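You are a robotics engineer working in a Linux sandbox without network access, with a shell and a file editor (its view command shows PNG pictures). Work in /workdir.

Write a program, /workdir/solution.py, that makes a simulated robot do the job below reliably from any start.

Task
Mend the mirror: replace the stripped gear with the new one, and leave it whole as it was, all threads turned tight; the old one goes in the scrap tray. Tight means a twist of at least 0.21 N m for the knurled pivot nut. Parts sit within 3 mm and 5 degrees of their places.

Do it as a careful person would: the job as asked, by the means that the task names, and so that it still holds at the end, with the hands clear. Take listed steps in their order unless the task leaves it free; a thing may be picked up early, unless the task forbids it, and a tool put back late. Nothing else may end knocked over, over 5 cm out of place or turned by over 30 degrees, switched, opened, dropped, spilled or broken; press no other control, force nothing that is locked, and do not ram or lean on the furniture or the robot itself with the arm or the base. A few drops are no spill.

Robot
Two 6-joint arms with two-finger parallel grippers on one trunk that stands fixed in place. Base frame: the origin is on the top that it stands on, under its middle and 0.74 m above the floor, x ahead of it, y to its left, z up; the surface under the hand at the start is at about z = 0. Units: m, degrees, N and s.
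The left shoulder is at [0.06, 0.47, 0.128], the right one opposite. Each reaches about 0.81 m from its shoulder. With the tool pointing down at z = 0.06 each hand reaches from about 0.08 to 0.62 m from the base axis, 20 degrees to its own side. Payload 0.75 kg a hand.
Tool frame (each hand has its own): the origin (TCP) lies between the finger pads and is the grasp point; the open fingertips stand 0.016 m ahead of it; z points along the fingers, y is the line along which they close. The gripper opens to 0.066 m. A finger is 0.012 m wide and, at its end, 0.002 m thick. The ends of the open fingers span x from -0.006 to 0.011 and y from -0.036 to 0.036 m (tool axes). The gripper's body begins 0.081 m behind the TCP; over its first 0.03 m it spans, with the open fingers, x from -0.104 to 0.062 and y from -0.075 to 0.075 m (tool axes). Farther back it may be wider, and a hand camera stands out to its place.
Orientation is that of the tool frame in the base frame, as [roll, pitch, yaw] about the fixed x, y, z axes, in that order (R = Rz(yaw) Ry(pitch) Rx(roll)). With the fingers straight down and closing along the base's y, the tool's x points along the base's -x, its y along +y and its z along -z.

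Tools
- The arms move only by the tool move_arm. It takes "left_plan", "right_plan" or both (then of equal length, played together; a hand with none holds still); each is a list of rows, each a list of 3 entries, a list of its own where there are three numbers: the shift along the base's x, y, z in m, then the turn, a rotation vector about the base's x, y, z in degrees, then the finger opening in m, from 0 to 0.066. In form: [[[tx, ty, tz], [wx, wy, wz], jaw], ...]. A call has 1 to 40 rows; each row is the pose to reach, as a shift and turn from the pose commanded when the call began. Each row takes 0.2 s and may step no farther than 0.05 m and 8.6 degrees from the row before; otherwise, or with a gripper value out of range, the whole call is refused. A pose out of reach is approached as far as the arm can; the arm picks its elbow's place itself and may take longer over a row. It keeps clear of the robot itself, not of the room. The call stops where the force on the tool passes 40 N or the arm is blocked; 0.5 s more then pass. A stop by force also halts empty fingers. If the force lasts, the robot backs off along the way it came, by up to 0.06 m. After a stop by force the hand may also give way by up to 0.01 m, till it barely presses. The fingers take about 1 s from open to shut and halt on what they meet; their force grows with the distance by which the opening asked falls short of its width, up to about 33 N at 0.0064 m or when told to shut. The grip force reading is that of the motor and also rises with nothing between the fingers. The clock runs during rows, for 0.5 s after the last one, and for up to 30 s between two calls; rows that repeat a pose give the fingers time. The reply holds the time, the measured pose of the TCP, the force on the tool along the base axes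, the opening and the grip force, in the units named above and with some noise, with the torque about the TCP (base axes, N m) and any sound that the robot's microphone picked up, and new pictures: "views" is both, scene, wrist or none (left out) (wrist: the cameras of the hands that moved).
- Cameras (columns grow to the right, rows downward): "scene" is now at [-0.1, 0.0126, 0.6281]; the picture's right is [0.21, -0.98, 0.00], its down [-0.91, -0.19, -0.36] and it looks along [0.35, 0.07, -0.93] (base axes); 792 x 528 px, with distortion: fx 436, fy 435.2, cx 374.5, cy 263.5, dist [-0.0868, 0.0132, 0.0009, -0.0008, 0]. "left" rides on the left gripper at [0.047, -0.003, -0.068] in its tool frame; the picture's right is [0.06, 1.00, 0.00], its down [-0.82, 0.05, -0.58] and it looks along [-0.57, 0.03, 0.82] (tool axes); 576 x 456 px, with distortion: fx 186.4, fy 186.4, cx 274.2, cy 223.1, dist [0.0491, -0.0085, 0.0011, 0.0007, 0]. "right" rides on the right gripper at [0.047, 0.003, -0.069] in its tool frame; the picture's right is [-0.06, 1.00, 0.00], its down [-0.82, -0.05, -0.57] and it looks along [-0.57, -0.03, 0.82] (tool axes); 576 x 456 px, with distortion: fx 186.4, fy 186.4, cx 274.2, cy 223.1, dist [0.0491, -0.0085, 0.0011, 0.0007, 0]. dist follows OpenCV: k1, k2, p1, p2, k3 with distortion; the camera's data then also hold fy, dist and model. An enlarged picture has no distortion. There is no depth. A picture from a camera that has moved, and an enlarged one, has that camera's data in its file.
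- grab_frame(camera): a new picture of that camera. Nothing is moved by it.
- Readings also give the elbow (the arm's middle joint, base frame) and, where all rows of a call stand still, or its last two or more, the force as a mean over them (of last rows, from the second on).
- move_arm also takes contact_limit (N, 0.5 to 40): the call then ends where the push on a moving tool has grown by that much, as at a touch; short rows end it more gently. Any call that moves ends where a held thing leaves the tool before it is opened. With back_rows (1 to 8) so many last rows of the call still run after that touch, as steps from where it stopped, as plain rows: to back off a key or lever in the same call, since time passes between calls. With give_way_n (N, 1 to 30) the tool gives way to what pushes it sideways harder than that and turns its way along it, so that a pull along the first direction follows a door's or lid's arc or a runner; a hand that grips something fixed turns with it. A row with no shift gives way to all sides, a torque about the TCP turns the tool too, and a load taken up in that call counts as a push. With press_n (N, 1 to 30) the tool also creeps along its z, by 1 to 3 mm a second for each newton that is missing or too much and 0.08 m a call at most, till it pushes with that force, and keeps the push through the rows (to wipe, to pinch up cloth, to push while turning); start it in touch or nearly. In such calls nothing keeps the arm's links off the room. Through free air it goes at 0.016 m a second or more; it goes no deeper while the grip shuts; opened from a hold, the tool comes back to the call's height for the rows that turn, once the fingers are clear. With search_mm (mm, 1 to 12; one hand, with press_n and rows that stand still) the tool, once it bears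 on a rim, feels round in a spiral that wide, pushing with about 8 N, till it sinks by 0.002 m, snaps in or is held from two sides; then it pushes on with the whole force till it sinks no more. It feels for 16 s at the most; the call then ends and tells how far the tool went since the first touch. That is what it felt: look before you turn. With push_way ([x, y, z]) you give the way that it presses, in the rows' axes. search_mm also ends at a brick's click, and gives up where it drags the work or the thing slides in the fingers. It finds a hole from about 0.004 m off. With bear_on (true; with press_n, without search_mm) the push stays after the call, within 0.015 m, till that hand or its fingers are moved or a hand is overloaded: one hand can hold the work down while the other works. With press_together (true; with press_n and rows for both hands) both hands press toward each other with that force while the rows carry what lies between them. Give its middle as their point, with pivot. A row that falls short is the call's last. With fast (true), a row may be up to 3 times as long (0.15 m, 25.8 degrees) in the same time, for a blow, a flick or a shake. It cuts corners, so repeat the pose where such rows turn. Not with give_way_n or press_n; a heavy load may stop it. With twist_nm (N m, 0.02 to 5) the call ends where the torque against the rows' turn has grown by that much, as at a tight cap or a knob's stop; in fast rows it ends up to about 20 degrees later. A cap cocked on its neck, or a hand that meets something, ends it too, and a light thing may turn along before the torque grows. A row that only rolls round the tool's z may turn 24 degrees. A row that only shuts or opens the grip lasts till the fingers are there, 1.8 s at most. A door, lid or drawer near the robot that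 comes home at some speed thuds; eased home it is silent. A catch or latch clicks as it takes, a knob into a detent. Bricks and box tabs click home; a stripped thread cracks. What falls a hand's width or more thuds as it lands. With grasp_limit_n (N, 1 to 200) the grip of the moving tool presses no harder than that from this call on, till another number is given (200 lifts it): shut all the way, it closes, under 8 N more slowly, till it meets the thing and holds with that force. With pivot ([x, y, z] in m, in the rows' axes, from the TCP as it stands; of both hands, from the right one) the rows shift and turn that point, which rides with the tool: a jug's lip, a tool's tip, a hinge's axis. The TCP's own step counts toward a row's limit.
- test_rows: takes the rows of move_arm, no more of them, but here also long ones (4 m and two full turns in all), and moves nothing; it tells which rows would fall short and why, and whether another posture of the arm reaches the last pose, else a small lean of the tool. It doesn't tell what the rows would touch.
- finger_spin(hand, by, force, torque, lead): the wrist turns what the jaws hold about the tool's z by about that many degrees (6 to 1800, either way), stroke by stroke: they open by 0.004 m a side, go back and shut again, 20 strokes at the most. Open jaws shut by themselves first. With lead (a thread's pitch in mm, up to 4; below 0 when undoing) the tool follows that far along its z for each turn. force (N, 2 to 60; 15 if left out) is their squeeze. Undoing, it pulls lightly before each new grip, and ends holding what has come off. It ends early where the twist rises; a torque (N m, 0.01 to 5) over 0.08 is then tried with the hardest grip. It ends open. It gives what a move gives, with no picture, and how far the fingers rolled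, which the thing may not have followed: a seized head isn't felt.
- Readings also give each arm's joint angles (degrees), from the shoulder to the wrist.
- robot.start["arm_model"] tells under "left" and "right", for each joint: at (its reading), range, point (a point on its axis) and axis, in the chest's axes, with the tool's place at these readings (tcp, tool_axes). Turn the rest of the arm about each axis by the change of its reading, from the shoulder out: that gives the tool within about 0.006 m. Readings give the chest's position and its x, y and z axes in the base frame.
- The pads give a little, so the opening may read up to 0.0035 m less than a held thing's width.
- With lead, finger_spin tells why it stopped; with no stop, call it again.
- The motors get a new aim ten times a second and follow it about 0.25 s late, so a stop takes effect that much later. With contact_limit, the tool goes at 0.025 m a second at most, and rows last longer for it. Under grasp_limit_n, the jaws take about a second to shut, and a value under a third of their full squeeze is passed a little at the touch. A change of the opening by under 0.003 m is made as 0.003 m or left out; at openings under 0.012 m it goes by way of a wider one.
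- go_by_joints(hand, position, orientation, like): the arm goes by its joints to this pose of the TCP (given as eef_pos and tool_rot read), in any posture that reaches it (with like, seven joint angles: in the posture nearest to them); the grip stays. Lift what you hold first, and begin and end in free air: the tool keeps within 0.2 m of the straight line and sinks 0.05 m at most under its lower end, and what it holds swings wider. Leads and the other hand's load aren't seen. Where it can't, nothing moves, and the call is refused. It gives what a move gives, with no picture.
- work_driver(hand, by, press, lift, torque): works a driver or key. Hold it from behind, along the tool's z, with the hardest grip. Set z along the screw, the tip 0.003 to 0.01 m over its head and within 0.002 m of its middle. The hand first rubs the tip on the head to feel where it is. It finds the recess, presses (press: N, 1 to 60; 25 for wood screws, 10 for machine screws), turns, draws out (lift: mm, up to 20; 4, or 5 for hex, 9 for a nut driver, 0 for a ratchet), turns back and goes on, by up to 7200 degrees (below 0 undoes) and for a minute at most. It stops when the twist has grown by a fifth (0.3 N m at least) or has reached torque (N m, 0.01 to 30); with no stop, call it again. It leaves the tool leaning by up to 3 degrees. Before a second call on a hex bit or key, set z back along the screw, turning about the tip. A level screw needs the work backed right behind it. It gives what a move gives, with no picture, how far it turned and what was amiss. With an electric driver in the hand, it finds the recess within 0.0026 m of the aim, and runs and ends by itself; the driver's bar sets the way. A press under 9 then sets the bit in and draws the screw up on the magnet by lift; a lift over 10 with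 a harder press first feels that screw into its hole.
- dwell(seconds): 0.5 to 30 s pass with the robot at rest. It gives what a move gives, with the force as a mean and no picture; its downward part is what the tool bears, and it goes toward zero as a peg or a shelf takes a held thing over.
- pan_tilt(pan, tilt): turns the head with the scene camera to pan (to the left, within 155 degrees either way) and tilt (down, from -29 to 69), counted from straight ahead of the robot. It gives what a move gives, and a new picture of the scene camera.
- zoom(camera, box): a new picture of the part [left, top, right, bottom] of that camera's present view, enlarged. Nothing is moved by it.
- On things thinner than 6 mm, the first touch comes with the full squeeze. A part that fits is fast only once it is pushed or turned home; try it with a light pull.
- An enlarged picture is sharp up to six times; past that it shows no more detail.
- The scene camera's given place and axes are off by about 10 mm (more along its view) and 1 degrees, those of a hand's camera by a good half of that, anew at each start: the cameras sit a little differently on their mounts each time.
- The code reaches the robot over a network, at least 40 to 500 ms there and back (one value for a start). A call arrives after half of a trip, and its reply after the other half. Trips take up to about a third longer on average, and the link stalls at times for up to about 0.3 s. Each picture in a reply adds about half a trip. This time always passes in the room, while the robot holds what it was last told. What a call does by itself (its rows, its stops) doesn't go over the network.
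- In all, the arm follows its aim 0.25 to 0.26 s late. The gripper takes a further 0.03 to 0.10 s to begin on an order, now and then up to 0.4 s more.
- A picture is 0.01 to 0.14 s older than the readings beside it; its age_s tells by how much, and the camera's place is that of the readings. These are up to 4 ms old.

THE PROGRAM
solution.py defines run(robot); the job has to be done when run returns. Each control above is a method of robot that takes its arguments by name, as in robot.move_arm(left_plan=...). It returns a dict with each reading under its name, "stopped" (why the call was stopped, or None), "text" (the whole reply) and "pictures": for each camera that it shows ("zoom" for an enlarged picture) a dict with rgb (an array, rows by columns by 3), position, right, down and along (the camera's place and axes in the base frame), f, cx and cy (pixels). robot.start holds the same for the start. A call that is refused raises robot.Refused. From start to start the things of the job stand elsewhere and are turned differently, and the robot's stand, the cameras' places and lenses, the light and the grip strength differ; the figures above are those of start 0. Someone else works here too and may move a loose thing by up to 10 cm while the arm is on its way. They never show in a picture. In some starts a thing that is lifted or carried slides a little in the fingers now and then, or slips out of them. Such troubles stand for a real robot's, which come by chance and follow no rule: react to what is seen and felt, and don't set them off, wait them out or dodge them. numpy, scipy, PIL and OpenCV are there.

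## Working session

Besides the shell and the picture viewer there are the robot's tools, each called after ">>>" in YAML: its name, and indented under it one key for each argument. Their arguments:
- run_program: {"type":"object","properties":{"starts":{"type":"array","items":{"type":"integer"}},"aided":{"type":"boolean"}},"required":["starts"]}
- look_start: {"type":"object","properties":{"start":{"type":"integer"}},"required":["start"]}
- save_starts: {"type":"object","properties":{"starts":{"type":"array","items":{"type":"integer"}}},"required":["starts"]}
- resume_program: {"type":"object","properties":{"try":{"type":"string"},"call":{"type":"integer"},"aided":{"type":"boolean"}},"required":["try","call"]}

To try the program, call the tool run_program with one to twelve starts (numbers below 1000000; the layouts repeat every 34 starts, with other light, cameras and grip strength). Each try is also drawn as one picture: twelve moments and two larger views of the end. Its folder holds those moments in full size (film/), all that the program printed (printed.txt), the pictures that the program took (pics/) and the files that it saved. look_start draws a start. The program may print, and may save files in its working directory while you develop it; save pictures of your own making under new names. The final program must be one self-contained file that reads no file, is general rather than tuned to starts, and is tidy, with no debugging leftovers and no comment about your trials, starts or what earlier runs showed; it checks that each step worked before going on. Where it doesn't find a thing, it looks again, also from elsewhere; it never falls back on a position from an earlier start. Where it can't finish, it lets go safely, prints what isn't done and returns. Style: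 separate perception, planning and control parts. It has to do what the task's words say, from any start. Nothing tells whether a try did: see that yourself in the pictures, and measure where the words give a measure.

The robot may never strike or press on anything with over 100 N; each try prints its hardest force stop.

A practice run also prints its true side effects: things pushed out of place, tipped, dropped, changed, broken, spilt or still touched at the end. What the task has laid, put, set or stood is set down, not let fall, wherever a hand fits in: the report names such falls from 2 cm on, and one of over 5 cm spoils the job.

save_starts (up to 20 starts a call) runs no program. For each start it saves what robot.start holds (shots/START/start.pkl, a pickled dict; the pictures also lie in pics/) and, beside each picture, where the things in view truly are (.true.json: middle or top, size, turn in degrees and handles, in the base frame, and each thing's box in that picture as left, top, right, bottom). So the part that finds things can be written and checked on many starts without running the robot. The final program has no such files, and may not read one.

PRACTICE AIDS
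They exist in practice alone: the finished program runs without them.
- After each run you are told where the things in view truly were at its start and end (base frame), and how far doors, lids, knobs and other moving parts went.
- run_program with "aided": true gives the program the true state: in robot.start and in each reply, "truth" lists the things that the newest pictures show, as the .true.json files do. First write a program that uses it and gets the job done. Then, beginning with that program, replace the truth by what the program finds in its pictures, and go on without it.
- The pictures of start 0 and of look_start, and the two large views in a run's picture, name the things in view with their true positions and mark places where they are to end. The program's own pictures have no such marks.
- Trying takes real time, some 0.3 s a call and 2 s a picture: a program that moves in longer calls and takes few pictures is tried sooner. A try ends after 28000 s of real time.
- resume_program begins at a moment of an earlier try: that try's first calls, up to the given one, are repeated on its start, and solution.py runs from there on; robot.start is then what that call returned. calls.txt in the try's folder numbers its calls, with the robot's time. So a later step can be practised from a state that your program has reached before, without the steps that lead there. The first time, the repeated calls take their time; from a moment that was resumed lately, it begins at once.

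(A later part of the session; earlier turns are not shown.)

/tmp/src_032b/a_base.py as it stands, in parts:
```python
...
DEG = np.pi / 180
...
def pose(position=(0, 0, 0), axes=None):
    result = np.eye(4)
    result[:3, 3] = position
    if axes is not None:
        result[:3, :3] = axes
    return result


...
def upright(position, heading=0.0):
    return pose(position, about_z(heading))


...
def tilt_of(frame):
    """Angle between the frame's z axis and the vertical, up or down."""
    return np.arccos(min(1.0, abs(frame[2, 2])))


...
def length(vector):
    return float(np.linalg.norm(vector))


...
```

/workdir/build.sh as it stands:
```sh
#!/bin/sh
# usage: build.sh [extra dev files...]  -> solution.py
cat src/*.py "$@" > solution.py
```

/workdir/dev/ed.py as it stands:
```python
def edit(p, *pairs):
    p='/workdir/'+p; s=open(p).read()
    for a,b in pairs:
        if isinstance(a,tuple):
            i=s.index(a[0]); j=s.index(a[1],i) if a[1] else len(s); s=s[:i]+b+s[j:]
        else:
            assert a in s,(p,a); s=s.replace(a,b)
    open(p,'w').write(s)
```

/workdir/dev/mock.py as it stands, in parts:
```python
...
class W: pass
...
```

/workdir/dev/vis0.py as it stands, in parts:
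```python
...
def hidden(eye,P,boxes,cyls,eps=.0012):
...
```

View /tmp/m.png

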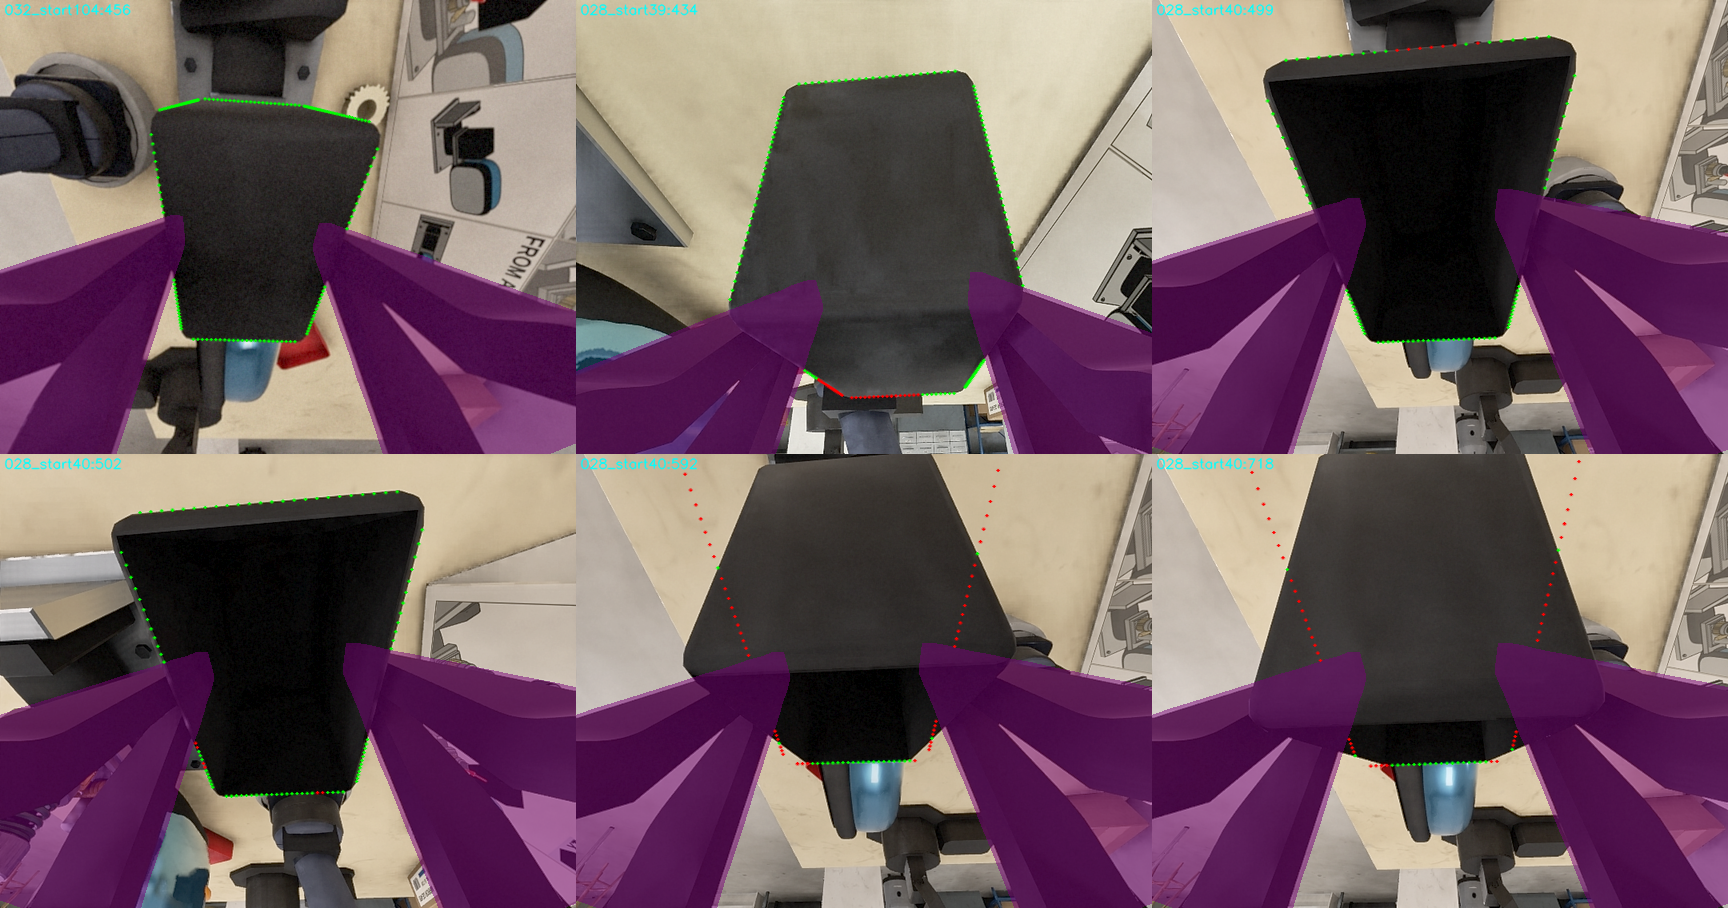

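```bash
cd /workdir; cat /tmp/mk.sh; timeout 570 sh /tmp/mk.sh 0:10 10:20 2>&1 | tail -24 | cut -c1-160
```

```text
cd /workdir; (OMP_NUM_THREADS=1 python3 dev/mock.py $1 > /tmp/o0.txt 2>&1 & OMP_NUM_THREADS=1 python3 dev/mock.py $2 > /tmp/o1.txt 2>&1; wait); cat /tmp/o0.txt /tmp/o1.txt | sed 's/tray.*calls/calls/' | cut -c1-190
  File "/workdir/dev/mock.py", line 111, in <module>
    for k in(range(*map(int,a.split(':'))) if ':' in a else [int(a)]): trial(k,int(st[0]) if st else None)
                                                                       ~~~~~^^^^^^^^^^^^^^^^^^^^^^^^^^^^^^
  File "/workdir/dev/mock.py", line 102, in trial
    with contextlib.redirect_stdout(o): job.carry_out()
                                        ~~~~~~~~~~~~~^^
  File "/workdir/src/g_repair.py", line 129, in carry_out
    self.attempt(step)
    ~~~~~~~~~~~~^^^^^^
  File "/workdir/src/g_repair.py", line 106, in attempt
    return step()
  File "/workdir/src/g_repair.py", line 29, in get_ready
    self.lookout.survey()
    ~~~~~~~~~~~~~~~~~~~^^
  File "/workdir/src/f1_lookout.py", line 39, in survey
    bench.edge = spot_table_edge(shot, bench.mirror, bench.obstacles())
                 ~~~~~~~~~~~~~~~^^^^^^^^^^^^^^^^^^^^^^^^^^^^^^^^^^^^^^^
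  File "/workdir/src/c3_scene.py", line 128, in spot_table_edge
    warmth, shot = Colours(shot).warmth, shot.without(solids, 0.005)
                   ~~~~~~~^^^^^^
  File "/workdir/src/c3_scene.py", line 12, in __init__
    logs = np.log(cv2.GaussianBlur(shot.rgb.astype(np.float32), (0, 0), 1.0) + 8)
                                   ^^^^^^^^
AttributeError: 'Shot' object has no attribute 'rgb'
```

```bash
cd /workdir && cat dev/mock.py
```

```text
"""kinematic mock: whole job with perception replaced by truth; finds planning dead ends. usage: mock.py k0 k1 (k<20: known layouts, else random)"""
exec(open('/workdir/dev/ld.py').read())
VERB=[False]; LOGS=[]
def note(*a,quiet=False):
    if a[0]=='TROUBLE': LOGS.append('%s: %s'%(STEP[0],a[1]))
STEP=['']
def mark(job,name,index=0):
    STEP[0]=name; b=job.bench
    if name=='put on the drive cover' and W.stance is not None:
        r=np.random.default_rng(W.k*7+W.stance); sp=b.free_spots(); sol=b.obstacles(COVER)
        for _ in range(500):
            spot=sp[r.integers(len(sp))]; f=COVER.resting(spot,about_z(r.uniform(-np.pi,np.pi))@COVER.stances[W.stance])
            if length(spot-W.m[:3,3])<.2 and min(s.distance(place(f,COVER.points)).min() for s in sol)>.01: break
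        W.parts[COVER]=f; b.lying[COVER]=f.copy(); W.info.append('stance %d at %s %.0f'%(W.stance,place(inverse(W.m),spot)[:2].round(2),np.degrees(np.arctan2(*(inverse(W.m)@f)[1::-1,[0,2,2,0,2][W.stance]]))))
def layout(k):
    if k<20: return pickle.load(open('/workdir/dev/layouts.pkl','rb'))[k]
    r=np.random.default_rng(k)
    while True:
        if r.random()<.5: m=upright([r.choice([.135,.135,.185,.115]),r.choice([0,.1,.1,.2,.05,.15,.25]),0],-np.pi/2)
        else: m=upright([r.choice([.115,.165,.215,.265]),r.choice([-.05,-.1,-.15,-.2,-.25,0]),0],np.pi/2)
        tray=m@upright([r.uniform(.25,.43),r.uniform(-.13,.13),0],r.uniform(-40,40)*DEG); gear=m@upright([r.uniform(-.27,.16),r.uniform(-.14,.14),0])
        board=m@upright([r.uniform(-.08,.09),r.uniform(.13,.29),0],np.pi/2+r.uniform(-20,20)*DEG)
        if heading_of(m)>0: board=m@upright([r.uniform(-.08,.09),m[0,3]+r.uniform(.08,.2),0],np.pi/2+r.uniform(-20,20)*DEG)
        sol=[*ROBOT_BODY,*(s.moved(m) for s in MIRROR_BODY),*(s.moved(board) for s in BOARD)]; g=gear[:3,3]
        fl=place(tray,grid([-.065,0,.065],[-.05,0,.05],[.014]))
        if min(s.distance(g+.007*UP) for s in sol+[TRAY.moved(tray)])<.045 or min(s.distance(fl).min() for s in sol)<.01 or min(g[0],tray[0,3])<0.0: continue
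        if min(s.moved(board).distance(place(m,grid([-.11,0,.1,.27],[-.06,.06],[.01,.1]))).min() for s in BOARD)<.03: continue
        if HEAD.moved(m).distance(tray[:3,3]+.1*UP)<.035: continue
        sh=Kinematics(1 if heading_of(m)<0 else -1).shoulder
        if length((m[:3,3]-sh)[:2])>.5 or length((tray[:3,3]-sh*[1,-1,1])[:2])>.45 or length((g-sh)[:2])>.5: continue
        return m,tray,gear,board
REAL=dict(spot_mirror=spot_mirror,spot_board=spot_board)
class W: pass
class Robot:
    class Refused(Exception): pass
    def __init__(s):
        s.cmd={'left':hanging([.33,.44,.3],np.pi),'right':hanging([.3,-.47,.32],np.pi)}; s.gap={'left':.066,'right':.066}; s.held={}; s.calls=0; s.worst=(1,''); s.start=s.reply(); s.rows=0
    def reply(s):
        s.calls+=1; r={'stopped':None,'clock':0,'pictures':{k:None for k in('left','right','scene','zoom')}}
        for h,p in s.cmd.items():
            r.update({h+'_eef_pos':p[:3,3],h+'_tool_rot':Rotation.from_matrix(p[:3,:3]).as_euler('xyz',degrees=True),h+'_finger_gap':s.gap[h],h+'_joint angles':np.zeros(7),h+'_contact_force':np.zeros(3),h+'_ft_torque':np.zeros(3)})
        return r
    def __getattr__(s,n): return lambda **a:s.reply()
    def move_arm(s,**a):
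        h='left' if 'left_plan' in a else 'right'; K=Kinematics(1 if h=='left' else -1); c0=s.cmd[h]; P=[]; prev=np.zeros(6)
        for t,w,j in a[h+'_plan']:
            d=np.r_[np.array(w)*DEG,t]; roll=abs(unit(turn_vector(turn(d[:3])@turn(prev[:3]).T))@c0[:3,2])>.99
            if length(d[3:]-prev[3:])>.05 or length(turn_vector(turn(d[:3])@turn(prev[:3]).T))>(24 if roll else 8.6)*DEG: raise s.Refused('row too long')
            prev=d; P.append(K.joints(nudged(c0,d))); s.rows+=1
        s.cmd[h]=tool=K.tool(P[-1])
        if length((tool-nudged(c0,d))[:3,3])>.002: LOGS.append('%s: short by %.3f'%(STEP[0],length((tool-nudged(c0,d))[:3,3])))
        if h in s.held:
            p,g=s.held[h]; W.parts[p]=tool@g
            if len(P)>4:
                for q in P:
                    f=K.tool(q)@g; x=f[0,3]; e=x+.085 if heading_of(W.m)<0 else W.m[0,3]+.225-x; W.carry.append((p.heights(f)[0],e))
            if j>0: del s.held[h]; W.parts[p]=W.settle(p,W.parts[p]); s.gap[h]=j
        elif j==0:
            p=min(W.parts,key=lambda p:length(place(W.parts[p],(p.grip_height+.016)*UP if is_upright(W.parts[p]) else p.middle)-tool[:3,3])); g=inverse(tool)@W.parts[p]; s.held[h]=(p,g); s.gap[h]=(COVER_WALL if p.is_pinched(g) else 2*p.radius)-.001
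        else: s.gap[h]=j
        sol=[*ROBOT_BODY,*(x.moved(W.m) for x in MIRROR_BODY if x in(HEAD,BRACKET,PLATE)),*(x.moved(W.tray) for x in TRAY_WALLS),*([] if W.board is None else (x.moved(W.board) for x in BOARD))]
        P=P[::2]+P[-1:]; room=clearances(K,P,hand_points(s.gap[h]),sol).min()
        if room<s.worst[0]: s.worst=(room,STEP[0])
        if VERB[0] and room<.006:
            c=np.array([clearances(K,P,hand_points(s.gap[h]),[x]) for x in sol]); i,j=np.unravel_index(c.argmin(),c.shape); print(s.calls,STEP[0],'room %.4f'%room,'solid',i-len(ROBOT_BODY),'row',j,len(P),place(inverse(W.m),K.tool(P[j])[:3,3]),np.degrees(P[j]).round(0),s.gap[h],file=sys.stderr)
        return s.reply()
def floor_of(p,f):
    l=inverse(W.m)@f
    if length((l-p.mounted)[:2,3])<.004 and not(p is OLD_GEAR and W.on(COVER)): return p.seat
    if W.on(COVER) and length((l-COVER.mounted)[:2,3])<.03: return .1402
    if TRAY.moved(W.tray).distance(f[:3,3]*[1,1,0]+.01*UP)<0: return .004
    return 0.
W.on=lambda p:length((inverse(W.m)@W.parts[p]-p.mounted)[:3,3])<.004
W.settle=lambda p,f:p.resting(np.r_[place(f,p.middle)[:2],floor_of(p,f)],squared(f))
is_reversed=lambda *a:False
class Shot:
    def __init__(s,*a): s.frame=np.eye(4)
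    given_frame=staticmethod(lambda p:np.eye(4))
    def mask_out(s,*a): pass
    def within(s,f): s.tool=f; return s
Arm.look=lambda s,points=None:Shot(); Arm.calibrate_camera=lambda s:True; Arm.aim_for=lambda s,j,m=0:s.chain.tool(j); Arm.anchor=lambda s:(setattr(s,'aim',s.read_pose),setattr(s,'anchored',True))
zoom_box=lambda *a:None; Hand.level_by=lambda s,seen,*a:seen
spot_mirror=lambda *a:W.m; spot_board=lambda *a:W.board; spot_tray=lambda *a:W.tray
find_mirror_from_hand=fit_mirror=lambda *a:Fit(W.m,.9,200); find_part=lambda shot,p,*a,**k:Fit(W.parts[p],.9,200); spot_likely_places=lambda shot,p,*a:[W.parts[p][:3,3]]
fit_held=lambda shot,p,g:Fit(inverse(shot.tool)@W.parts[p],.9,200); height_on_post=lambda shot,m,p:p.seat if W.on(p) else None
def spot_bare_table(shot,solids):
    x0,x1=(-.085,.7) if heading_of(W.m)<0 else(-.4,W.m[0,3]+.225); eye=np.array([-.1,0,.628]); around=np.vstack([circle(r,0,8)[:,:3] for r in(.015,.032)]); P=(WORK_AREA[:,None]+around).reshape(-1,3)
    hid=np.any([s.grown(.012).hides(eye,P) for s in solids if s.top<.6],0).reshape(len(WORK_AREA),-1); off=((P[:,0]<x0)|(P[:,0]>x1)).reshape(len(WORK_AREA),-1)
    return np.where((off&~hid).any(1),-1,~hid.any(1))
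def feel_down(s,goal,h=0):
    f=s.pose@s.grip; d=s.load.heights(f)[0]-(.127 if s.load is NUT and floor_of(NUT,f)>.1 else floor_of(s.load,f)); s.line_to(raised(s.pose,-min(d,s.pose[2,3]-goal[2,3]))); return s.pose[2,3]-goal[2,3]
Hand.feel_down=feel_down
def unscrew(s,height,may_be_loose):
    h=s.hand; lo,hi=plan_strokes(h.chain,h.pose,s.bench.obstacles(NUT)); W.info.append('stroke %.0f'%np.degrees(hi-lo)); s.regrip_nut(hi,height,200); h.roll_to(lo)
def screw_on(s):
    h=s.hand; lo,hi=plan_strokes(h.chain,h.pose,s.bench.obstacles()); h.roll_to(hi); s.bench.mounted.append(NUT); s.regrip_nut(lo,NUT.seat,18)
Fitter.unscrew=unscrew; Fitter.screw_on=screw_on; Fitter.press_cover=lambda s:None
def trial(k,stance=None):
    W.k,W.stance=k,stance
    W.m,W.tray,gear,W.board=layout(k); W.parts={p:W.m@p.mounted for p in(OLD_GEAR,RING,SPRING,NUT,COVER)}; W.parts[NEW_GEAR]=gear; W.info=[]; W.carry=[]; LOGS.clear()
    r=Robot(); t0=time.time(); job=Repair(r); import io,contextlib; o=io.StringIO()
    with contextlib.redirect_stdout(o): job.carry_out()
    ok=o.getvalue().startswith('The mirror'); I=inverse(W.m)
    c=np.array(W.carry); W.info.append('risk %.1f edge %.0f'%((np.maximum(c[:,0],0)/np.maximum(c[:,1],.02))[c[:,1]<.15].sum()/10,1e3*c[:,1].min()))
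    print(k,'OK ' if ok else 'BAD',W.m[:2,3].round(2),'tray',(I@W.tray)[:2,3].round(2),'gear',(I@gear)[:2,3].round(2),'calls',r.calls,'rows',r.rows,'room %.0f'%(r.worst[0]*1e3),r.worst[1][:18],*W.info,'%.0fs'%(time.time()-t0),list(dict.fromkeys(LOGS)) or '',flush=True)
    return job
if __name__=='__main__':
    if sys.argv[1]=='-v': VERB[0]=sys.argv.pop(1)
    for a in sys.argv[1:]:
        a,*st=a.split('s')
        for k in(range(*map(int,a.split(':'))) if ':' in a else [int(a)]): trial(k,int(st[0]) if st else None)
```

```bash
cd /workdir && python - <<'E'
exec(open('dev/ed.py').read())
edit('dev/mock.py',("spot_mirror=lambda *a:W.m;","spot_table_edge=lambda *a:W.m@upright([0,-.222,0],-np.pi/2); spot_mirror=lambda *a:W.m;"))
E
timeout 570 sh /tmp/mk.sh 0:10 10:20 2>&1 | tail -24 | cut -c1-160; ./build.sh dev/rec.py
```

```text
0 OK  [0.14 0.1 ] calls 166 rows 963 room -0 put on the new gea stroke 220 risk 6.2 edge 85 10s 
1 OK  [0.14 0.1 ] calls 166 rows 999 room 0 take off the strip stroke 220 risk 2.5 edge 105 10s 
2 OK  [0.14 0.  ] calls 180 rows 1153 room -0 put on the new gea stroke 220 risk 0.7 edge 136 46s 
3 OK  [0.14 0.1 ] calls 166 rows 967 room -0 put on the new gea stroke 220 risk 1.9 edge 105 11s 
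4 OK  [0.14 0.1 ] calls 166 rows 1025 room 0 take off the strip stroke 220 risk 5.2 edge 85 14s 
5 OK  [ 0.16 -0.15] calls 168 rows 1089 room -0 put on the new gea stroke 220 risk 10.5 edge 90 15s 
6 OK  [ 0.16 -0.1 ] calls 167 rows 1008 room -0 put on the new gea stroke 220 risk 7.0 edge 90 11s 
7 OK  [0.14 0.1 ] calls 166 rows 1048 room -0 put on the new gea stroke 220 risk 6.1 edge 85 22s 
8 OK  [0.14 0.1 ] calls 166 rows 1012 room -0 put on the new gea stroke 220 risk 10.3 edge 45 30s 
9 OK  [0.14 0.1 ] calls 180 rows 1086 room -0 put on the new gea stroke 220 risk 7.6 edge 65 40s 
10 OK  [ 0.12 -0.05] calls 166 rows 1004 room -0 put on the new gea stroke 190 risk 3.3 edge 84 16s 
11 OK  [ 0.22 -0.15] calls 166 rows 1026 room -0 put on the new gea stroke 220 risk 5.9 edge 85 19s 
12 OK  [0.14 0.2 ] calls 182 rows 1066 room -0 put on the new gea stroke 220 risk 4.6 edge 65 21s 
13 OK  [0.14 0.1 ] calls 166 rows 1011 room -0 put on the new gea stroke 220 risk 6.2 edge 85 12s 
14 OK  [ 0.16 -0.1 ] calls 180 rows 1089 room -0 take off the strip stroke 220 risk 7.9 edge 21 16s 
15 OK  [0.14 0.  ] calls 168 rows 1018 room -0 put on the new gea stroke 220 risk 2.6 edge 105 10s 
16 OK  [ 0.22 -0.15] calls 166 rows 1007 room -0 put on the new gea stroke 220 risk 4.9 edge 85 19s 
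17 OK  [ 0.16 -0.1 ] calls 166 rows 1019 room -0 put on the new gea stroke 220 risk 4.3 edge 90 14s 
18 OK  [0.14 0.1 ] calls 181 rows 1175 room -0 put on the new gea stroke 220 risk 10.0 edge 65 55s 
19 OK  [ 0.16 -0.25] calls 167 rows 1081 room -0 put on the new gea stroke 220 risk 14.2 edge 50 17s 
```

```bash
cd /workdir && cat > build.sh <<'E'
#!/bin/sh
# usage: build.sh [extra dev files...]  -> solution.py ; without arguments the development notes are stripped
if [ $# -eq 0 ]; then cat src/*.py | grep -vE '^\s*(note|mark)\(' > solution.py; else cat src/*.py "$@" > solution.py; fi
E
./build.sh; awk 'length>120{print FILENAME": "FNR": "length": "$0}' src/*.py | grep -v "note(" ; python - <<'E'
import ast,collections,re
src=open('/workdir/solution.py').read(); t=ast.parse(src)
defs=set()
for n in ast.walk(t):
    if isinstance(n,(ast.FunctionDef,ast.ClassDef)): defs.add(n.name)
    elif isinstance(n,ast.Name) and isinstance(n.ctx,ast.Store): defs.add(n.id)
    elif isinstance(n,ast.Attribute) and isinstance(n.ctx,ast.Store): defs.add(n.attr)
    elif isinstance(n,ast.alias): defs.add(n.asname or n.name)
used=collections.Counter()
for n in ast.walk(t):
    if isinstance(n,ast.Name) and isinstance(n.ctx,ast.Load): used[n.id]+=1
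    elif isinstance(n,ast.Attribute) and isinstance(n.ctx,ast.Load): used[n.attr]+=1
print(sorted(d for d in defs if not used[d]))
for f in ast.walk(t):
    if isinstance(f,ast.FunctionDef):
        st={n.id for n in ast.walk(f) if isinstance(n,ast.Name) and isinstance(n.ctx,ast.Store)}|{a.arg for a in f.args.args}
        ld={n.id for n in ast.walk(f) if isinstance(n,ast.Name) and isinstance(n.ctx,ast.Load)}
        if st-ld-{'_','self','cls'}: print(f.name,st-ld-{'_','self','cls'})
E
python -m pyflakes solution.py 2>&1 | head; wc solution.py
```

```text
src/c3_scene.py: 127: 121:     """The table's edge beside the mirror, as a frame with x outward, or None: a long line where its warm colour ends."""
src/c3_scene.py: 144: 121:     """For each place of the work area: 1 if it is bare table, -1 if something unknown shows there, 0 if it is hidden."""
src/f2_porter.py: 51: 121:         """The first of these ways, each a hand and its leans, that gives a good grasp of a part, and the tool's pose."""
src/f3_fitter.py: 102: 122:         return length(miss[3:5]) < 0.002 * slack and -0.0025 < miss[5] < 0.003 * slack and tilt_of(held) < 4 * DEG * slack
['_']
board_outline {'eye'}
python3.13: No module named pyflakes
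  2518  14019 118506 solution.py
```

```bash
cd /workdir && python - <<'E'
exec(open('dev/ed.py').read())
edit('src/c3_scene.py',
('''"""The table's edge beside the mirror, as a frame with x outward, or None: a long line where its warm colour ends."""''',
 '''"""The table's edge beside the mirror, as a frame with x outward, or None: the line where its warm colour ends."""'''),
('''"""For each place of the work area: 1 if it is bare table, -1 if something unknown shows there, 0 if it is hidden."""''',
 '''"""For each place of the work area: 1 if it is bare table, -1 if something unknown shows there, 0 if hidden."""'''))
edit('src/f2_porter.py',
('''"""The first of these ways, each a hand and its leans, that gives a good grasp of a part, and the tool's pose."""''',
 '''"""The first of these ways, each a hand and its leans, to give a good grasp of a part, and the tool's pose."""'''))
edit('src/f3_fitter.py',
("""        return length(miss[3:5]) < 0.002 * slack and -0.0025 < miss[5] < 0.003 * slack and tilt_of(held) < 4 * DEG * slack
""","""        centred = length(miss[3:5]) < 0.002 * slack and -0.0025 < miss[5] < 0.003 * slack
        return centred and tilt_of(held) < 4 * DEG * slack
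"""))
E
./build.sh dev/rec.py; rm -rf /tmp/src_033; cp -r src /tmp/src_033; df -h /workdir | tail -1; du -sh runs
```

```text
/dev/vda        252G  5.5G   76G   7% /
3.7G	runs
```

>>> run_program:
  starts: [20,21,22,23,24,25,26,27,28,29,30,31]

```text
start 20: the program ran to its end; ended at 667 s after 484 calls; force stops 0; side effects: none; picture: runs/033_start20/film.png
truly, at the start (base frame, m): new gear middle [0.315, 0.266, 0.008], turned -85.0 degrees; drive cover middle [0.135, 0.185, 0.101], turned -90.0 degrees; scrap top [0.21, -0.185, 0.004], turned -55.0 degrees; leaflet middle [0.509, 0.2, 0.133], turned -108.0 degrees; scrap tray middle [0.21, -0.185, 0.014], turned -55.0 degrees
truly, at the end (base frame, m): new gear middle [0.135, 0.2, 0.076], turned -139.0 degrees; drive cover middle [0.135, 0.185, 0.101], turned -90.0 degrees; stripped gear middle [0.207, -0.188, 0.012], turned -105.0 degrees; scrap top [0.21, -0.185, 0.004], turned -55.0 degrees; scrap tray middle [0.21, -0.185, 0.014], turned -55.0 degrees; leaflet middle [0.509, 0.2, 0.133], turned -108.0 degrees
The mirror is mended, and the stripped gear lies in the scrap tray.

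start 21: the program ran to its end; ended at 828 s after 486 calls; force stops 0; side effects: none; picture: runs/033_start21/film.png
truly, at the start (base frame, m): new gear middle [0.142, 0.27, 0.008], turned 93.0 degrees; drive cover middle [0.135, 0.085, 0.101], turned -90.0 degrees; scrap top [0.054, -0.238, 0.004], turned -107.0 degrees; paint tin middle [0.645, 0.62, 0.03], turned -84.0 degrees; leaflet middle [0.43, 0.043, 0.133], turned -81.0 degrees; parts box middle [0.635, -0.43, 0.035], turned -85.0 degrees
truly, at the end (base frame, m): drive cover middle [0.135, 0.085, 0.101], turned -90.0 degrees; stripped gear middle [0.055, -0.247, 0.012], turned -54.0 degrees; scrap top [0.054, -0.238, 0.004], turned -107.0 degrees; scrap tray middle [0.054, -0.238, 0.014], turned -107.0 degrees; parts box middle [0.635, -0.43, 0.035], turned -85.0 degrees
The mirror is mended, and the stripped gear lies in the scrap tray.

start 22: the program ran to its end; ended at 721 s after 505 calls; force stops 0; side effects: none; picture: runs/033_start22/film.png
truly, at the start (base frame, m): new gear middle [0.228, 0.228, 0.008], turned 44.0 degrees; drive cover middle [0.135, 0.185, 0.101], turned -90.0 degrees; scrap top [0.24, -0.186, 0.004], turned -78.0 degrees; leaflet middle [0.503, 0.124, 0.133], turned -76.0 degrees; scrap tray middle [0.24, -0.186, 0.014], turned -78.0 degrees
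truly, at the end (base frame, m): new gear middle [0.135, 0.2, 0.076], turned 163.0 degrees; thrust ring middle [0.135, 0.2, 0.088], turned -86.0 degrees; pivot spring middle [0.135, 0.201, 0.105], turned -107.0 degrees; knurled pivot nut middle [0.135, 0.2, 0.124], turned 174.0 degrees; drive cover middle [0.135, 0.185, 0.101], turned -90.0 degrees; stripped gear middle [0.238, -0.186, 0.012], turned -63.0 degrees; scrap top [0.24, -0.186, 0.004], turned -78.0 degrees; scrap tray middle [0.24, -0.186, 0.014], turned -78.0 degrees
take off the drive cover [37] TROUBLE the drive cover slipped from the fingers
The mirror is mended, and the stripped gear lies in the scrap tray.

start 23: the program ran to its end; ended at 839 s after 536 calls; force stops 0; side effects: none; picture: runs/033_start23/film.png
truly, at the start (base frame, m): new gear middle [0.236, 0.065, 0.008], turned 108.0 degrees; drive cover middle [0.135, 0.085, 0.101], turned -90.0 degrees; scrap top [0.213, -0.195, 0.004], turned -69.0 degrees; leaflet middle [0.412, 0.106, 0.133], turned -90.0 degrees; scrap tray middle [0.213, -0.195, 0.014], turned -69.0 degrees; parts box middle [0.635, -0.43, 0.035], turned -85.0 degrees
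truly, at the end (base frame, m): drive cover middle [0.135, 0.085, 0.101], turned -90.0 degrees; stripped gear middle [0.231, -0.2, 0.012], turned 163.0 degrees; scrap top [0.213, -0.195, 0.004], turned -69.0 degrees; scrap tray middle [0.213, -0.195, 0.014], turned -69.0 degrees; leaflet middle [0.412, 0.106, 0.133], turned -90.0 degrees; parts box middle [0.635, -0.43, 0.035], turned -85.0 degrees
lay the stripped gear in the scrap tray [473] TROUBLE the stripped gear is not where it was
The mirror is mended, and the stripped gear lies in the scrap tray.

start 24: the program ran to its end; ended at 762 s after 471 calls; force stops 0; side effects: none; picture: runs/033_start24/film.png
truly, at the start (base frame, m): new gear middle [0.006, -0.153, 0.008], turned 166.0 degrees; drive cover middle [0.165, -0.085, 0.101], turned 90.0 degrees; scrap top [0.25, 0.17, 0.004], turned 80.0 degrees; scrap tray middle [0.25, 0.17, 0.014], turned 80.0 degrees
truly, at the end (base frame, m): drive cover middle [0.165, -0.085, 0.101], turned 90.0 degrees; stripped gear middle [0.274, 0.189, 0.012], turned 27.0 degrees; scrap top [0.25, 0.17, 0.004], turned 80.0 degrees; scrap tray middle [0.25, 0.17, 0.014], turned 80.0 degrees
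The mirror is mended, and the stripped gear lies in the scrap tray.

start 25: the program ran to its end; ended at 709 s after 469 calls; force stops 0; side effects: none; picture: runs/033_start25/film.png
truly, at the start (base frame, m): new gear middle [0.23, -0.104, 0.008], turned 128.0 degrees; drive cover middle [0.115, -0.185, 0.101], turned 90.0 degrees; scrap top [0.17, 0.202, 0.004], turned 126.0 degrees; scrap tray middle [0.17, 0.202, 0.014], turned 126.0 degrees
truly, at the end (base frame, m): drive cover middle [0.115, -0.185, 0.101], turned 90.0 degrees; stripped gear middle [0.17, 0.198, 0.012], turned -94.0 degrees; scrap top [0.17, 0.202, 0.004], turned 126.0 degrees; scrap tray middle [0.17, 0.202, 0.014], turned 126.0 degrees
The mirror is mended, and the stripped gear lies in the scrap tray.

start 26: the program ran to its end; ended at 642 s after 471 calls; force stops 0; side effects: none; picture: runs/033_start26/film.png
truly, at the start (base frame, m): new gear middle [0.006, 0.111, 0.008], turned 0.0 degrees; drive cover middle [0.135, 0.085, 0.101], turned -90.0 degrees; scrap top [0.137, -0.23, 0.004], turned -52.0 degrees; leaflet middle [0.397, -0.011, 0.133], turned -110.0 degrees; scrap tray middle [0.137, -0.23, 0.014], turned -52.0 degrees; parts box middle [0.635, -0.43, 0.035], turned -85.0 degrees
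truly, at the end (base frame, m): new gear middle [0.135, 0.099, 0.076], turned 42.0 degrees; thrust ring middle [0.135, 0.1, 0.088], turned -45.0 degrees; pivot spring middle [0.136, 0.101, 0.105], turned -91.0 degrees; knurled pivot nut middle [0.135, 0.1, 0.124], turned -167.0 degrees; drive cover middle [0.135, 0.085, 0.101], turned -90.0 degrees; stripped gear middle [0.147, -0.25, 0.012], turned -151.0 degrees; scrap top [0.137, -0.23, 0.004], turned -52.0 degrees; scrap tray middle [0.137, -0.23, 0.014], turned -52.0 degrees; parts box middle [0.635, -0.43, 0.035], turned -85.0 degrees
put on the new gear [178] TROUBLE the new gear is not where it was
The mirror is mended, and the stripped gear lies in the scrap tray.

start 27: the program ran to its end; ended at 731 s after 513 calls; force stops 0; side effects: none; picture: runs/033_start27/film.png
truly, at the start (base frame, m): new gear middle [0.225, 0.225, 0.008], turned -85.0 degrees; drive cover middle [0.135, 0.185, 0.101], turned -90.0 degrees; scrap top [0.173, -0.156, 0.004], turned -66.0 degrees; leaflet middle [0.403, 0.212, 0.133], turned -79.0 degrees
truly, at the end (base frame, m): new gear middle [0.135, 0.2, 0.076], turned -168.0 degrees; drive cover middle [0.135, 0.185, 0.101], turned -90.0 degrees; stripped gear middle [0.174, -0.157, 0.012], turned -64.0 degrees; scrap top [0.173, -0.156, 0.004], turned -66.0 degrees; leaflet middle [0.403, 0.212, 0.133], turned -79.0 degrees; scrap tray middle [0.173, -0.156, 0.014], turned -66.0 degrees
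The mirror is mended, and the stripped gear lies in the scrap tray.

start 28: the program ran to its end; ended at 887 s after 507 calls; force stops 1, the hardest at 40 N; side effects: none; picture: runs/033_start28/film.png
truly, at the start (base frame, m): new gear middle [0.099, 0.347, 0.008], turned -139.0 degrees; drive cover middle [0.135, 0.185, 0.101], turned -90.0 degrees; scrap top [0.073, -0.218, 0.004], turned -60.0 degrees; leaflet middle [0.39, 0.318, 0.133], turned -101.0 degrees
truly, at the end (base frame, m): new gear middle [0.135, 0.199, 0.076], turned 171.0 degrees; drive cover middle [0.135, 0.185, 0.101], turned -90.0 degrees; stripped gear middle [0.069, -0.219, 0.012], turned -4.0 degrees; scrap top [0.073, -0.218, 0.004], turned -60.0 degrees; leaflet middle [0.39, 0.318, 0.133], turned -101.0 degrees; scrap tray middle [0.073, -0.218, 0.014], turned -60.0 degrees
The mirror is mended, and the stripped gear lies in the scrap tray.

start 29: the program ran to its end; ended at 2041 s after 1376 calls; force stops 0; side effects: none; picture: runs/033_start29/film.png
truly, at the start (base frame, m): new gear middle [0.034, 0.33, 0.008], turned 11.0 degrees; drive cover middle [0.135, 0.185, 0.101], turned -90.0 degrees; scrap top [0.017, -0.163, 0.004], turned -80.0 degrees; leaflet middle [0.355, 0.103, 0.133], turned -103.0 degrees
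truly, at the end (base frame, m): new gear middle [0.135, 0.2, 0.076], turned 43.0 degrees; thrust ring middle [0.135, 0.2, 0.088], turned -105.0 degrees; knurled pivot nut middle [0.135, 0.2, 0.124], turned -173.0 degrees; drive cover middle [0.135, 0.185, 0.101], turned -90.0 degrees; stripped gear middle [0.135, 0.185, 0.147], turned 158.0 degrees; scrap top [0.017, -0.163, 0.004], turned -80.0 degrees; leaflet middle [0.355, 0.103, 0.133], turned -103.0 degrees
put on the new gear [186] TROUBLE the fingers missed the new gear
put on the new gear [201] TROUBLE the fingers missed the new gear
lay the stripped gear in the scrap tray [569] TROUBLE the stripped gear cannot be got into the right hand
lay the stripped gear in the scrap tray [683] TROUBLE the stripped gear cannot be got into the right hand
lay the stripped gear in the scrap tray [797] TROUBLE the stripped gear cannot be got into the right hand
lay the stripped gear in the scrap tray [914] TROUBLE the stripped gear cannot be got into the right hand
lay the stripped gear in the scrap tray [1030] TROUBLE the stripped gear cannot be got into the right hand
lay the stripped gear in the scrap tray [1145] TROUBLE the stripped gear cannot be got into the right hand
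lay the stripped gear in the scrap tray [1260] TROUBLE the stripped gear cannot be got into the right hand
lay the stripped gear in the scrap tray [1373] TROUBLE the stripped gear cannot be got into the right hand
Stopped: the stripped gear cannot be got into the right hand. Not done: lay the stripped gear in the scrap tray; clear the hands.

start 30: the program ran to its end; ended at 696 s after 523 calls; force stops 0; side effects: none; picture: runs/033_start30/film.png
truly, at the start (base frame, m): new gear middle [0.145, -0.33, 0.008], turned 97.0 degrees; drive cover middle [0.115, -0.135, 0.101], turned 90.0 degrees; scrap top [0.182, 0.24, 0.004], turned 111.0 degrees; scrap tray middle [0.182, 0.24, 0.014], turned 111.0 degrees
truly, at the end (base frame, m): drive cover middle [0.115, -0.135, 0.101], turned 90.0 degrees; stripped gear middle [0.178, 0.238, 0.012], turned 14.0 degrees; scrap top [0.182, 0.24, 0.004], turned 111.0 degrees; scrap tray middle [0.182, 0.24, 0.014], turned 111.0 degrees
put on the drive cover [438] TROUBLE the drive cover sits askew in the fingers
The mirror is mended, and the stripped gear lies in the scrap tray.

start 31: the program ran to its end; ended at 775 s after 483 calls; force stops 0; side effects: none; picture: runs/033_start31/film.png
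truly, at the start (base frame, m): new gear middle [0.22, 0.241, 0.008], turned 173.0 degrees; drive cover middle [0.135, 0.185, 0.101], turned -90.0 degrees; scrap top [0.125, -0.157, 0.004], turned -101.0 degrees; leaflet middle [0.416, 0.163, 0.133], turned -73.0 degrees
truly, at the end (base frame, m): new gear middle [0.135, 0.2, 0.076], turned -79.0 degrees; drive cover middle [0.135, 0.185, 0.101], turned -90.0 degrees; stripped gear middle [0.125, -0.171, 0.012], turned -96.0 degrees; scrap top [0.125, -0.157, 0.004], turned -101.0 degrees; leaflet middle [0.416, 0.163, 0.133], turned -73.0 degrees; scrap tray middle [0.125, -0.157, 0.014], turned -101.0 degrees
The mirror is mended, and the stripped gear lies in the scrap tray.
```

```bash
cd /workdir; grep -v "feel\|stroke\|\] run\|tighten" runs/033_start29/notes.txt | cut -c1-150 | awk '/take off the stripped/,/put on the thrust/' | head -60;  grep -v "feel\|stroke\|\] run\|tighten" runs/033_start29/notes.txt | cut -c1-150 | awk '/lay the stripped/,0' | head -50; grep -B12 -A8 STOP runs/033_start28/notes.txt | cut -c1-200
```

```text
== take off the stripped gear call 156 t 237.3
[159] sight post  0.73/611 [ 0. -0.  0.] deg [-0.   0.1 -0.3] mm
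[159] on post stripped gear 1.0283 0.0000
[164] load stripped gear 0.70/125 [ 0.4 -0.3 -4.7] deg [-1.   0.  -0.9] mm
[165] spot tray 0.9727
[167] load stripped gear 0.77/125 [0.1 0.3 0. ] deg [ 0.1 -0.   0.1] mm
[173] rest stripped gear 0.0021
== put on the new gear call 176 t 276.0
[179] find new gear 0.96/144 [0.  0.  0.2] deg [9.7 5.8 1.3] mm
[180] SHORT move_arm row 2 (row 2: the arm would meet the robot's body; short by 0.007 m and 0.0 degrees)
[181] find new gear 0.96/144 [-0.  -0.   0.1] deg [ 0.3 -0.4  0.5] mm
[182] SHORT move_arm row 1 (row 1: the arm would meet the robot's body; short by 0.006 m and 0.0 degrees)
[183] SHORT move_arm row 1 (row 1: the arm would meet the robot's body; short by 0.008 m and 0.0 degrees)
[184] SHORT move_arm row 1 (row 1: the arm would meet the robot's body; short by 0.006 m and 0.0 degrees)
[186] TROUBLE the fingers missed the new gear
[191] search new gear 0.84/144 [-0.   0.   1.8] deg [-0.3 -0.3 -3.3] mm [0.0411 0.3388 0.    ]
[194] find new gear 0.73/144 [-0.   0.   0.3] deg [ 2.  -1.6 -0.7] mm
[195] SHORT move_arm row 2 (row 2: the arm would meet the robot's body; short by 0.01 m and 0.0 degrees)
[196] find new gear 0.77/144 [ 0.  -0.  14.9] deg [-0.1  0.1  1. ] mm
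[198] SHORT move_arm row 2 (row 2: the arm would meet the robot's body; short by 0.007 m and 0.0 degrees)
[199] SHORT move_arm row 1 (row 1: the arm would meet the robot's body; short by 0.014 m and 0.0 degrees)
[201] TROUBLE the fingers missed the new gear
[206] search new gear 0.89/144 [-0.  -0.  -5.2] deg [-0.2 -1.5 -3.2] mm [0.0184 0.3295 0.    ]
[209] find new gear 0.96/144 [-0.  -0.   0.1] deg [ 1.7 -0.9 -0.7] mm
[211] find new gear 0.91/144 [ 0.  -0.   0.1] deg [ 0.5 -0.7  1.5] mm
[216] load new gear 0.86/126 [-0.   0.3 -0.1] deg [-0.3  0.1 -0.1] mm
[216] square [-0.2 -0.   0. ] deg [ 0.1  0.6 -0.2] mm
[218] load new gear 0.82/123 [-0.1  0.  -2.7] deg [-0.3 -0.1 -0.1] mm
[218] square [-0.2  0.   0. ] deg [ 0.3  0.9 -0.2] mm
[249] fed 0.7000 16.9000 [-0.2 -0.1 -0.2] deg [ 0.4 -0.9 -0. ] mm
[255] sight post  0.79/610 [ 0.   0.1 -0.1] deg [-0.3  0.2  0.3] mm
[255] on post new gear 1.3628 0.0000
== put on the thrust ring call 255 t 363.4
== lay the stripped gear in the scrap tray call 454 t 628.9
[456] find stripped gear 0.65/144 [ 0.   0.  -0.1] deg [-0.5  1.1  2. ] mm
[458] find stripped gear 0.68/144 [-0. -0.  0.] deg [ 0.2 -0.8  0.1] mm
[463] load stripped gear 0.65/124 [ 0.3  0.4 -0.7] deg [ 0.   0.1 -0.1] mm
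[464] spot tray 0.9727
[466] load stripped gear 0.70/124 [ 0.4 -0.  -0. ] deg [-0.  -0.1 -0.1] mm
[473] rest stripped gear 0.0017
[478] find stripped gear 0.57/144 [-0.  -0.  15.1] deg [-0.9  1.3  2.8] mm
[480] find stripped gear 0.62/144 [ 0.  -0.   0.1] deg [ 0.6 -1.  -0.8] mm
[485] load stripped gear 0.71/123 [ 0.2  0.5 -0.1] deg [-0.5 -0.   0.3] mm
[486] spot tray 0.9727
[488] load stripped gear 0.70/123 [ 0.   0.1 -0. ] deg [ 0.1 -0.  -0.1] mm
[495] rest stripped gear 0.0017
[500] find stripped gear 0.51/144 [-0.  -0.   0.3] deg [-0.8  1.7  3.7] mm
[502] find stripped gear 0.64/144 [ 0.  -0.   0.1] deg [ 0.7 -1.2 -1.7] mm
[507] load stripped gear 0.69/124 [ 0.3  0.4 -0. ] deg [-0.4 -0.   0.3] mm
[508] spot tray 0.9727
[510] load stripped gear 0.73/124 [ 0.   0.1 -0.1] deg [ 0.  0. -0.] mm
[518] rest stripped gear 0.0016
[523] find stripped gear 0.52/144 [-0.  -0.   0.4] deg [-0.8  1.2  3.6] mm
[525] find stripped gear 0.66/144 [0. 0. 0.] deg [ 0.5 -0.8 -1.5] mm
[531] load stripped gear 0.68/125 [ 0.5  0.3 -0.4] deg [-0.8 -0.1  0.3] mm
[532] spot tray 0.9727
[534] load stripped gear 0.69/125 [-0.   0.1 -0. ] deg [ 0.   0.  -0.1] mm
[541] rest stripped gear 0.0017
[546] find stripped gear 0.50/144 [ 0.  -0.   0.3] deg [-0.9  1.6  3.9] mm
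[548] find stripped gear 0.64/144 [0.  0.  0.1] deg [ 0.4 -1.2 -1.7] mm
[555] load stripped gear 0.64/124 [ 0.5  0.4 -0.4] deg [-0.5 -0.1  0.5] mm
[556] spot tray 0.9727
[558] load stripped gear 0.66/124 [ 0.   0.1 -0.1] deg [ 0.1 -0.  -0.1] mm
[566] rest stripped gear 0.0017
[569] TROUBLE the stripped gear cannot be got into the right hand
[573] find stripped gear 0.51/144 [0.  0.  0.4] deg [-1.   1.5  3.7] mm
[575] find stripped gear 0.65/144 [0.  0.  0.1] deg [ 0.6 -1.  -1.6] mm
[580] load stripped gear 0.69/124 [ 0.5  0.4 -0.2] deg [-0.5 -0.1  0.4] mm
[581] spot tray 0.9727
[583] load stripped gear 0.69/124 [ -0.1   0.1 -15.1] deg [-0. -0.  0.] mm
[591] rest stripped gear 0.0017
[596] find stripped gear 0.56/144 [0.  0.  7.9] deg [ 0.2 -1.2 -7.8] mm
[598] find stripped gear 0.61/144 [0.  0.  7.5] deg [-0.4  1.5  9.8] mm
[603] load stripped gear 0.67/127 [  0.1   0.5 -14.8] deg [-0.1 -0.   0.2] mm
[604] spot tray 0.9727
[606] load stripped gear 0.70/125 [-0.   0.1  0. ] deg [0. 0. 0.] mm
[613] rest stripped gear 0.0018
[618] find stripped gear 0.55/144 [0.  0.  7.5] deg [ 0.2 -1.1 -6.4] mm
[620] find stripped gear 0.64/144 [-0.  -0.   7.3] deg [-0.3  1.3  8. ] mm
[625] load stripped gear 0.65/125 [ 0.4  0.5 -0. ] deg [ 0.  -0.  -0.1] mm
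[626] spot tray 0.9727
[628] load stripped gear 0.69/125 [0.1 0.1 0. ] deg [ 0. -0.  0.] mm
[635] rest stripped gear 0.0016
[172] load stripped gear 0.80/125 [-0.   0.   0.1] deg [ 0. -0. -0.] mm
[175] feel 34.9000 -0.1000 3.7000
[176] feel 32.4000 -0.2000 3.8000
[177] feel 29.9000 -0.5000 3.3000
[178] feel 27.4000 -1.2000 1.6000
[179] feel 24.9000 0.9000 2.4000
[180] feel 22.4000 0.1000 6.1000
[181] feel 19.9000 2.6000 8.8000
[181] rest stripped gear -0.0015
== put on the new gear call 184 t 334.6
[187] find new gear 0.89/144 [ 0.  -0.  14.4] deg [-5.1 -2.7  1.8] mm
[189] find new gear 0.91/144 [ 0.  -0.  -0.2] deg [ 0.9 -0.7 -0.1] mm
[191] STOP stopped in row 5 (left hand): the force on the tool passed its limit at 40 N (the readings are from after the stop); the commanded pose is now the mea
[196] load new gear 0.94/127 [  2.9   0.3 -10.5] deg [-0.3  0.1  0.2] mm
[197] spot tray 0.9727
[200] load new gear 0.90/127 [0.  0.1 0.1] deg [ 0.1 -0.  -0.1] mm
[203] feel 27.4000 1.3000 1.8000
[204] feel 24.9000 0.6000 0.3000
[205] feel 22.4000 -0.3000 0.5000
[206] feel 19.9000 2.1000 3.4000
[207] feel 17.4000 4.1000 7.7000
```

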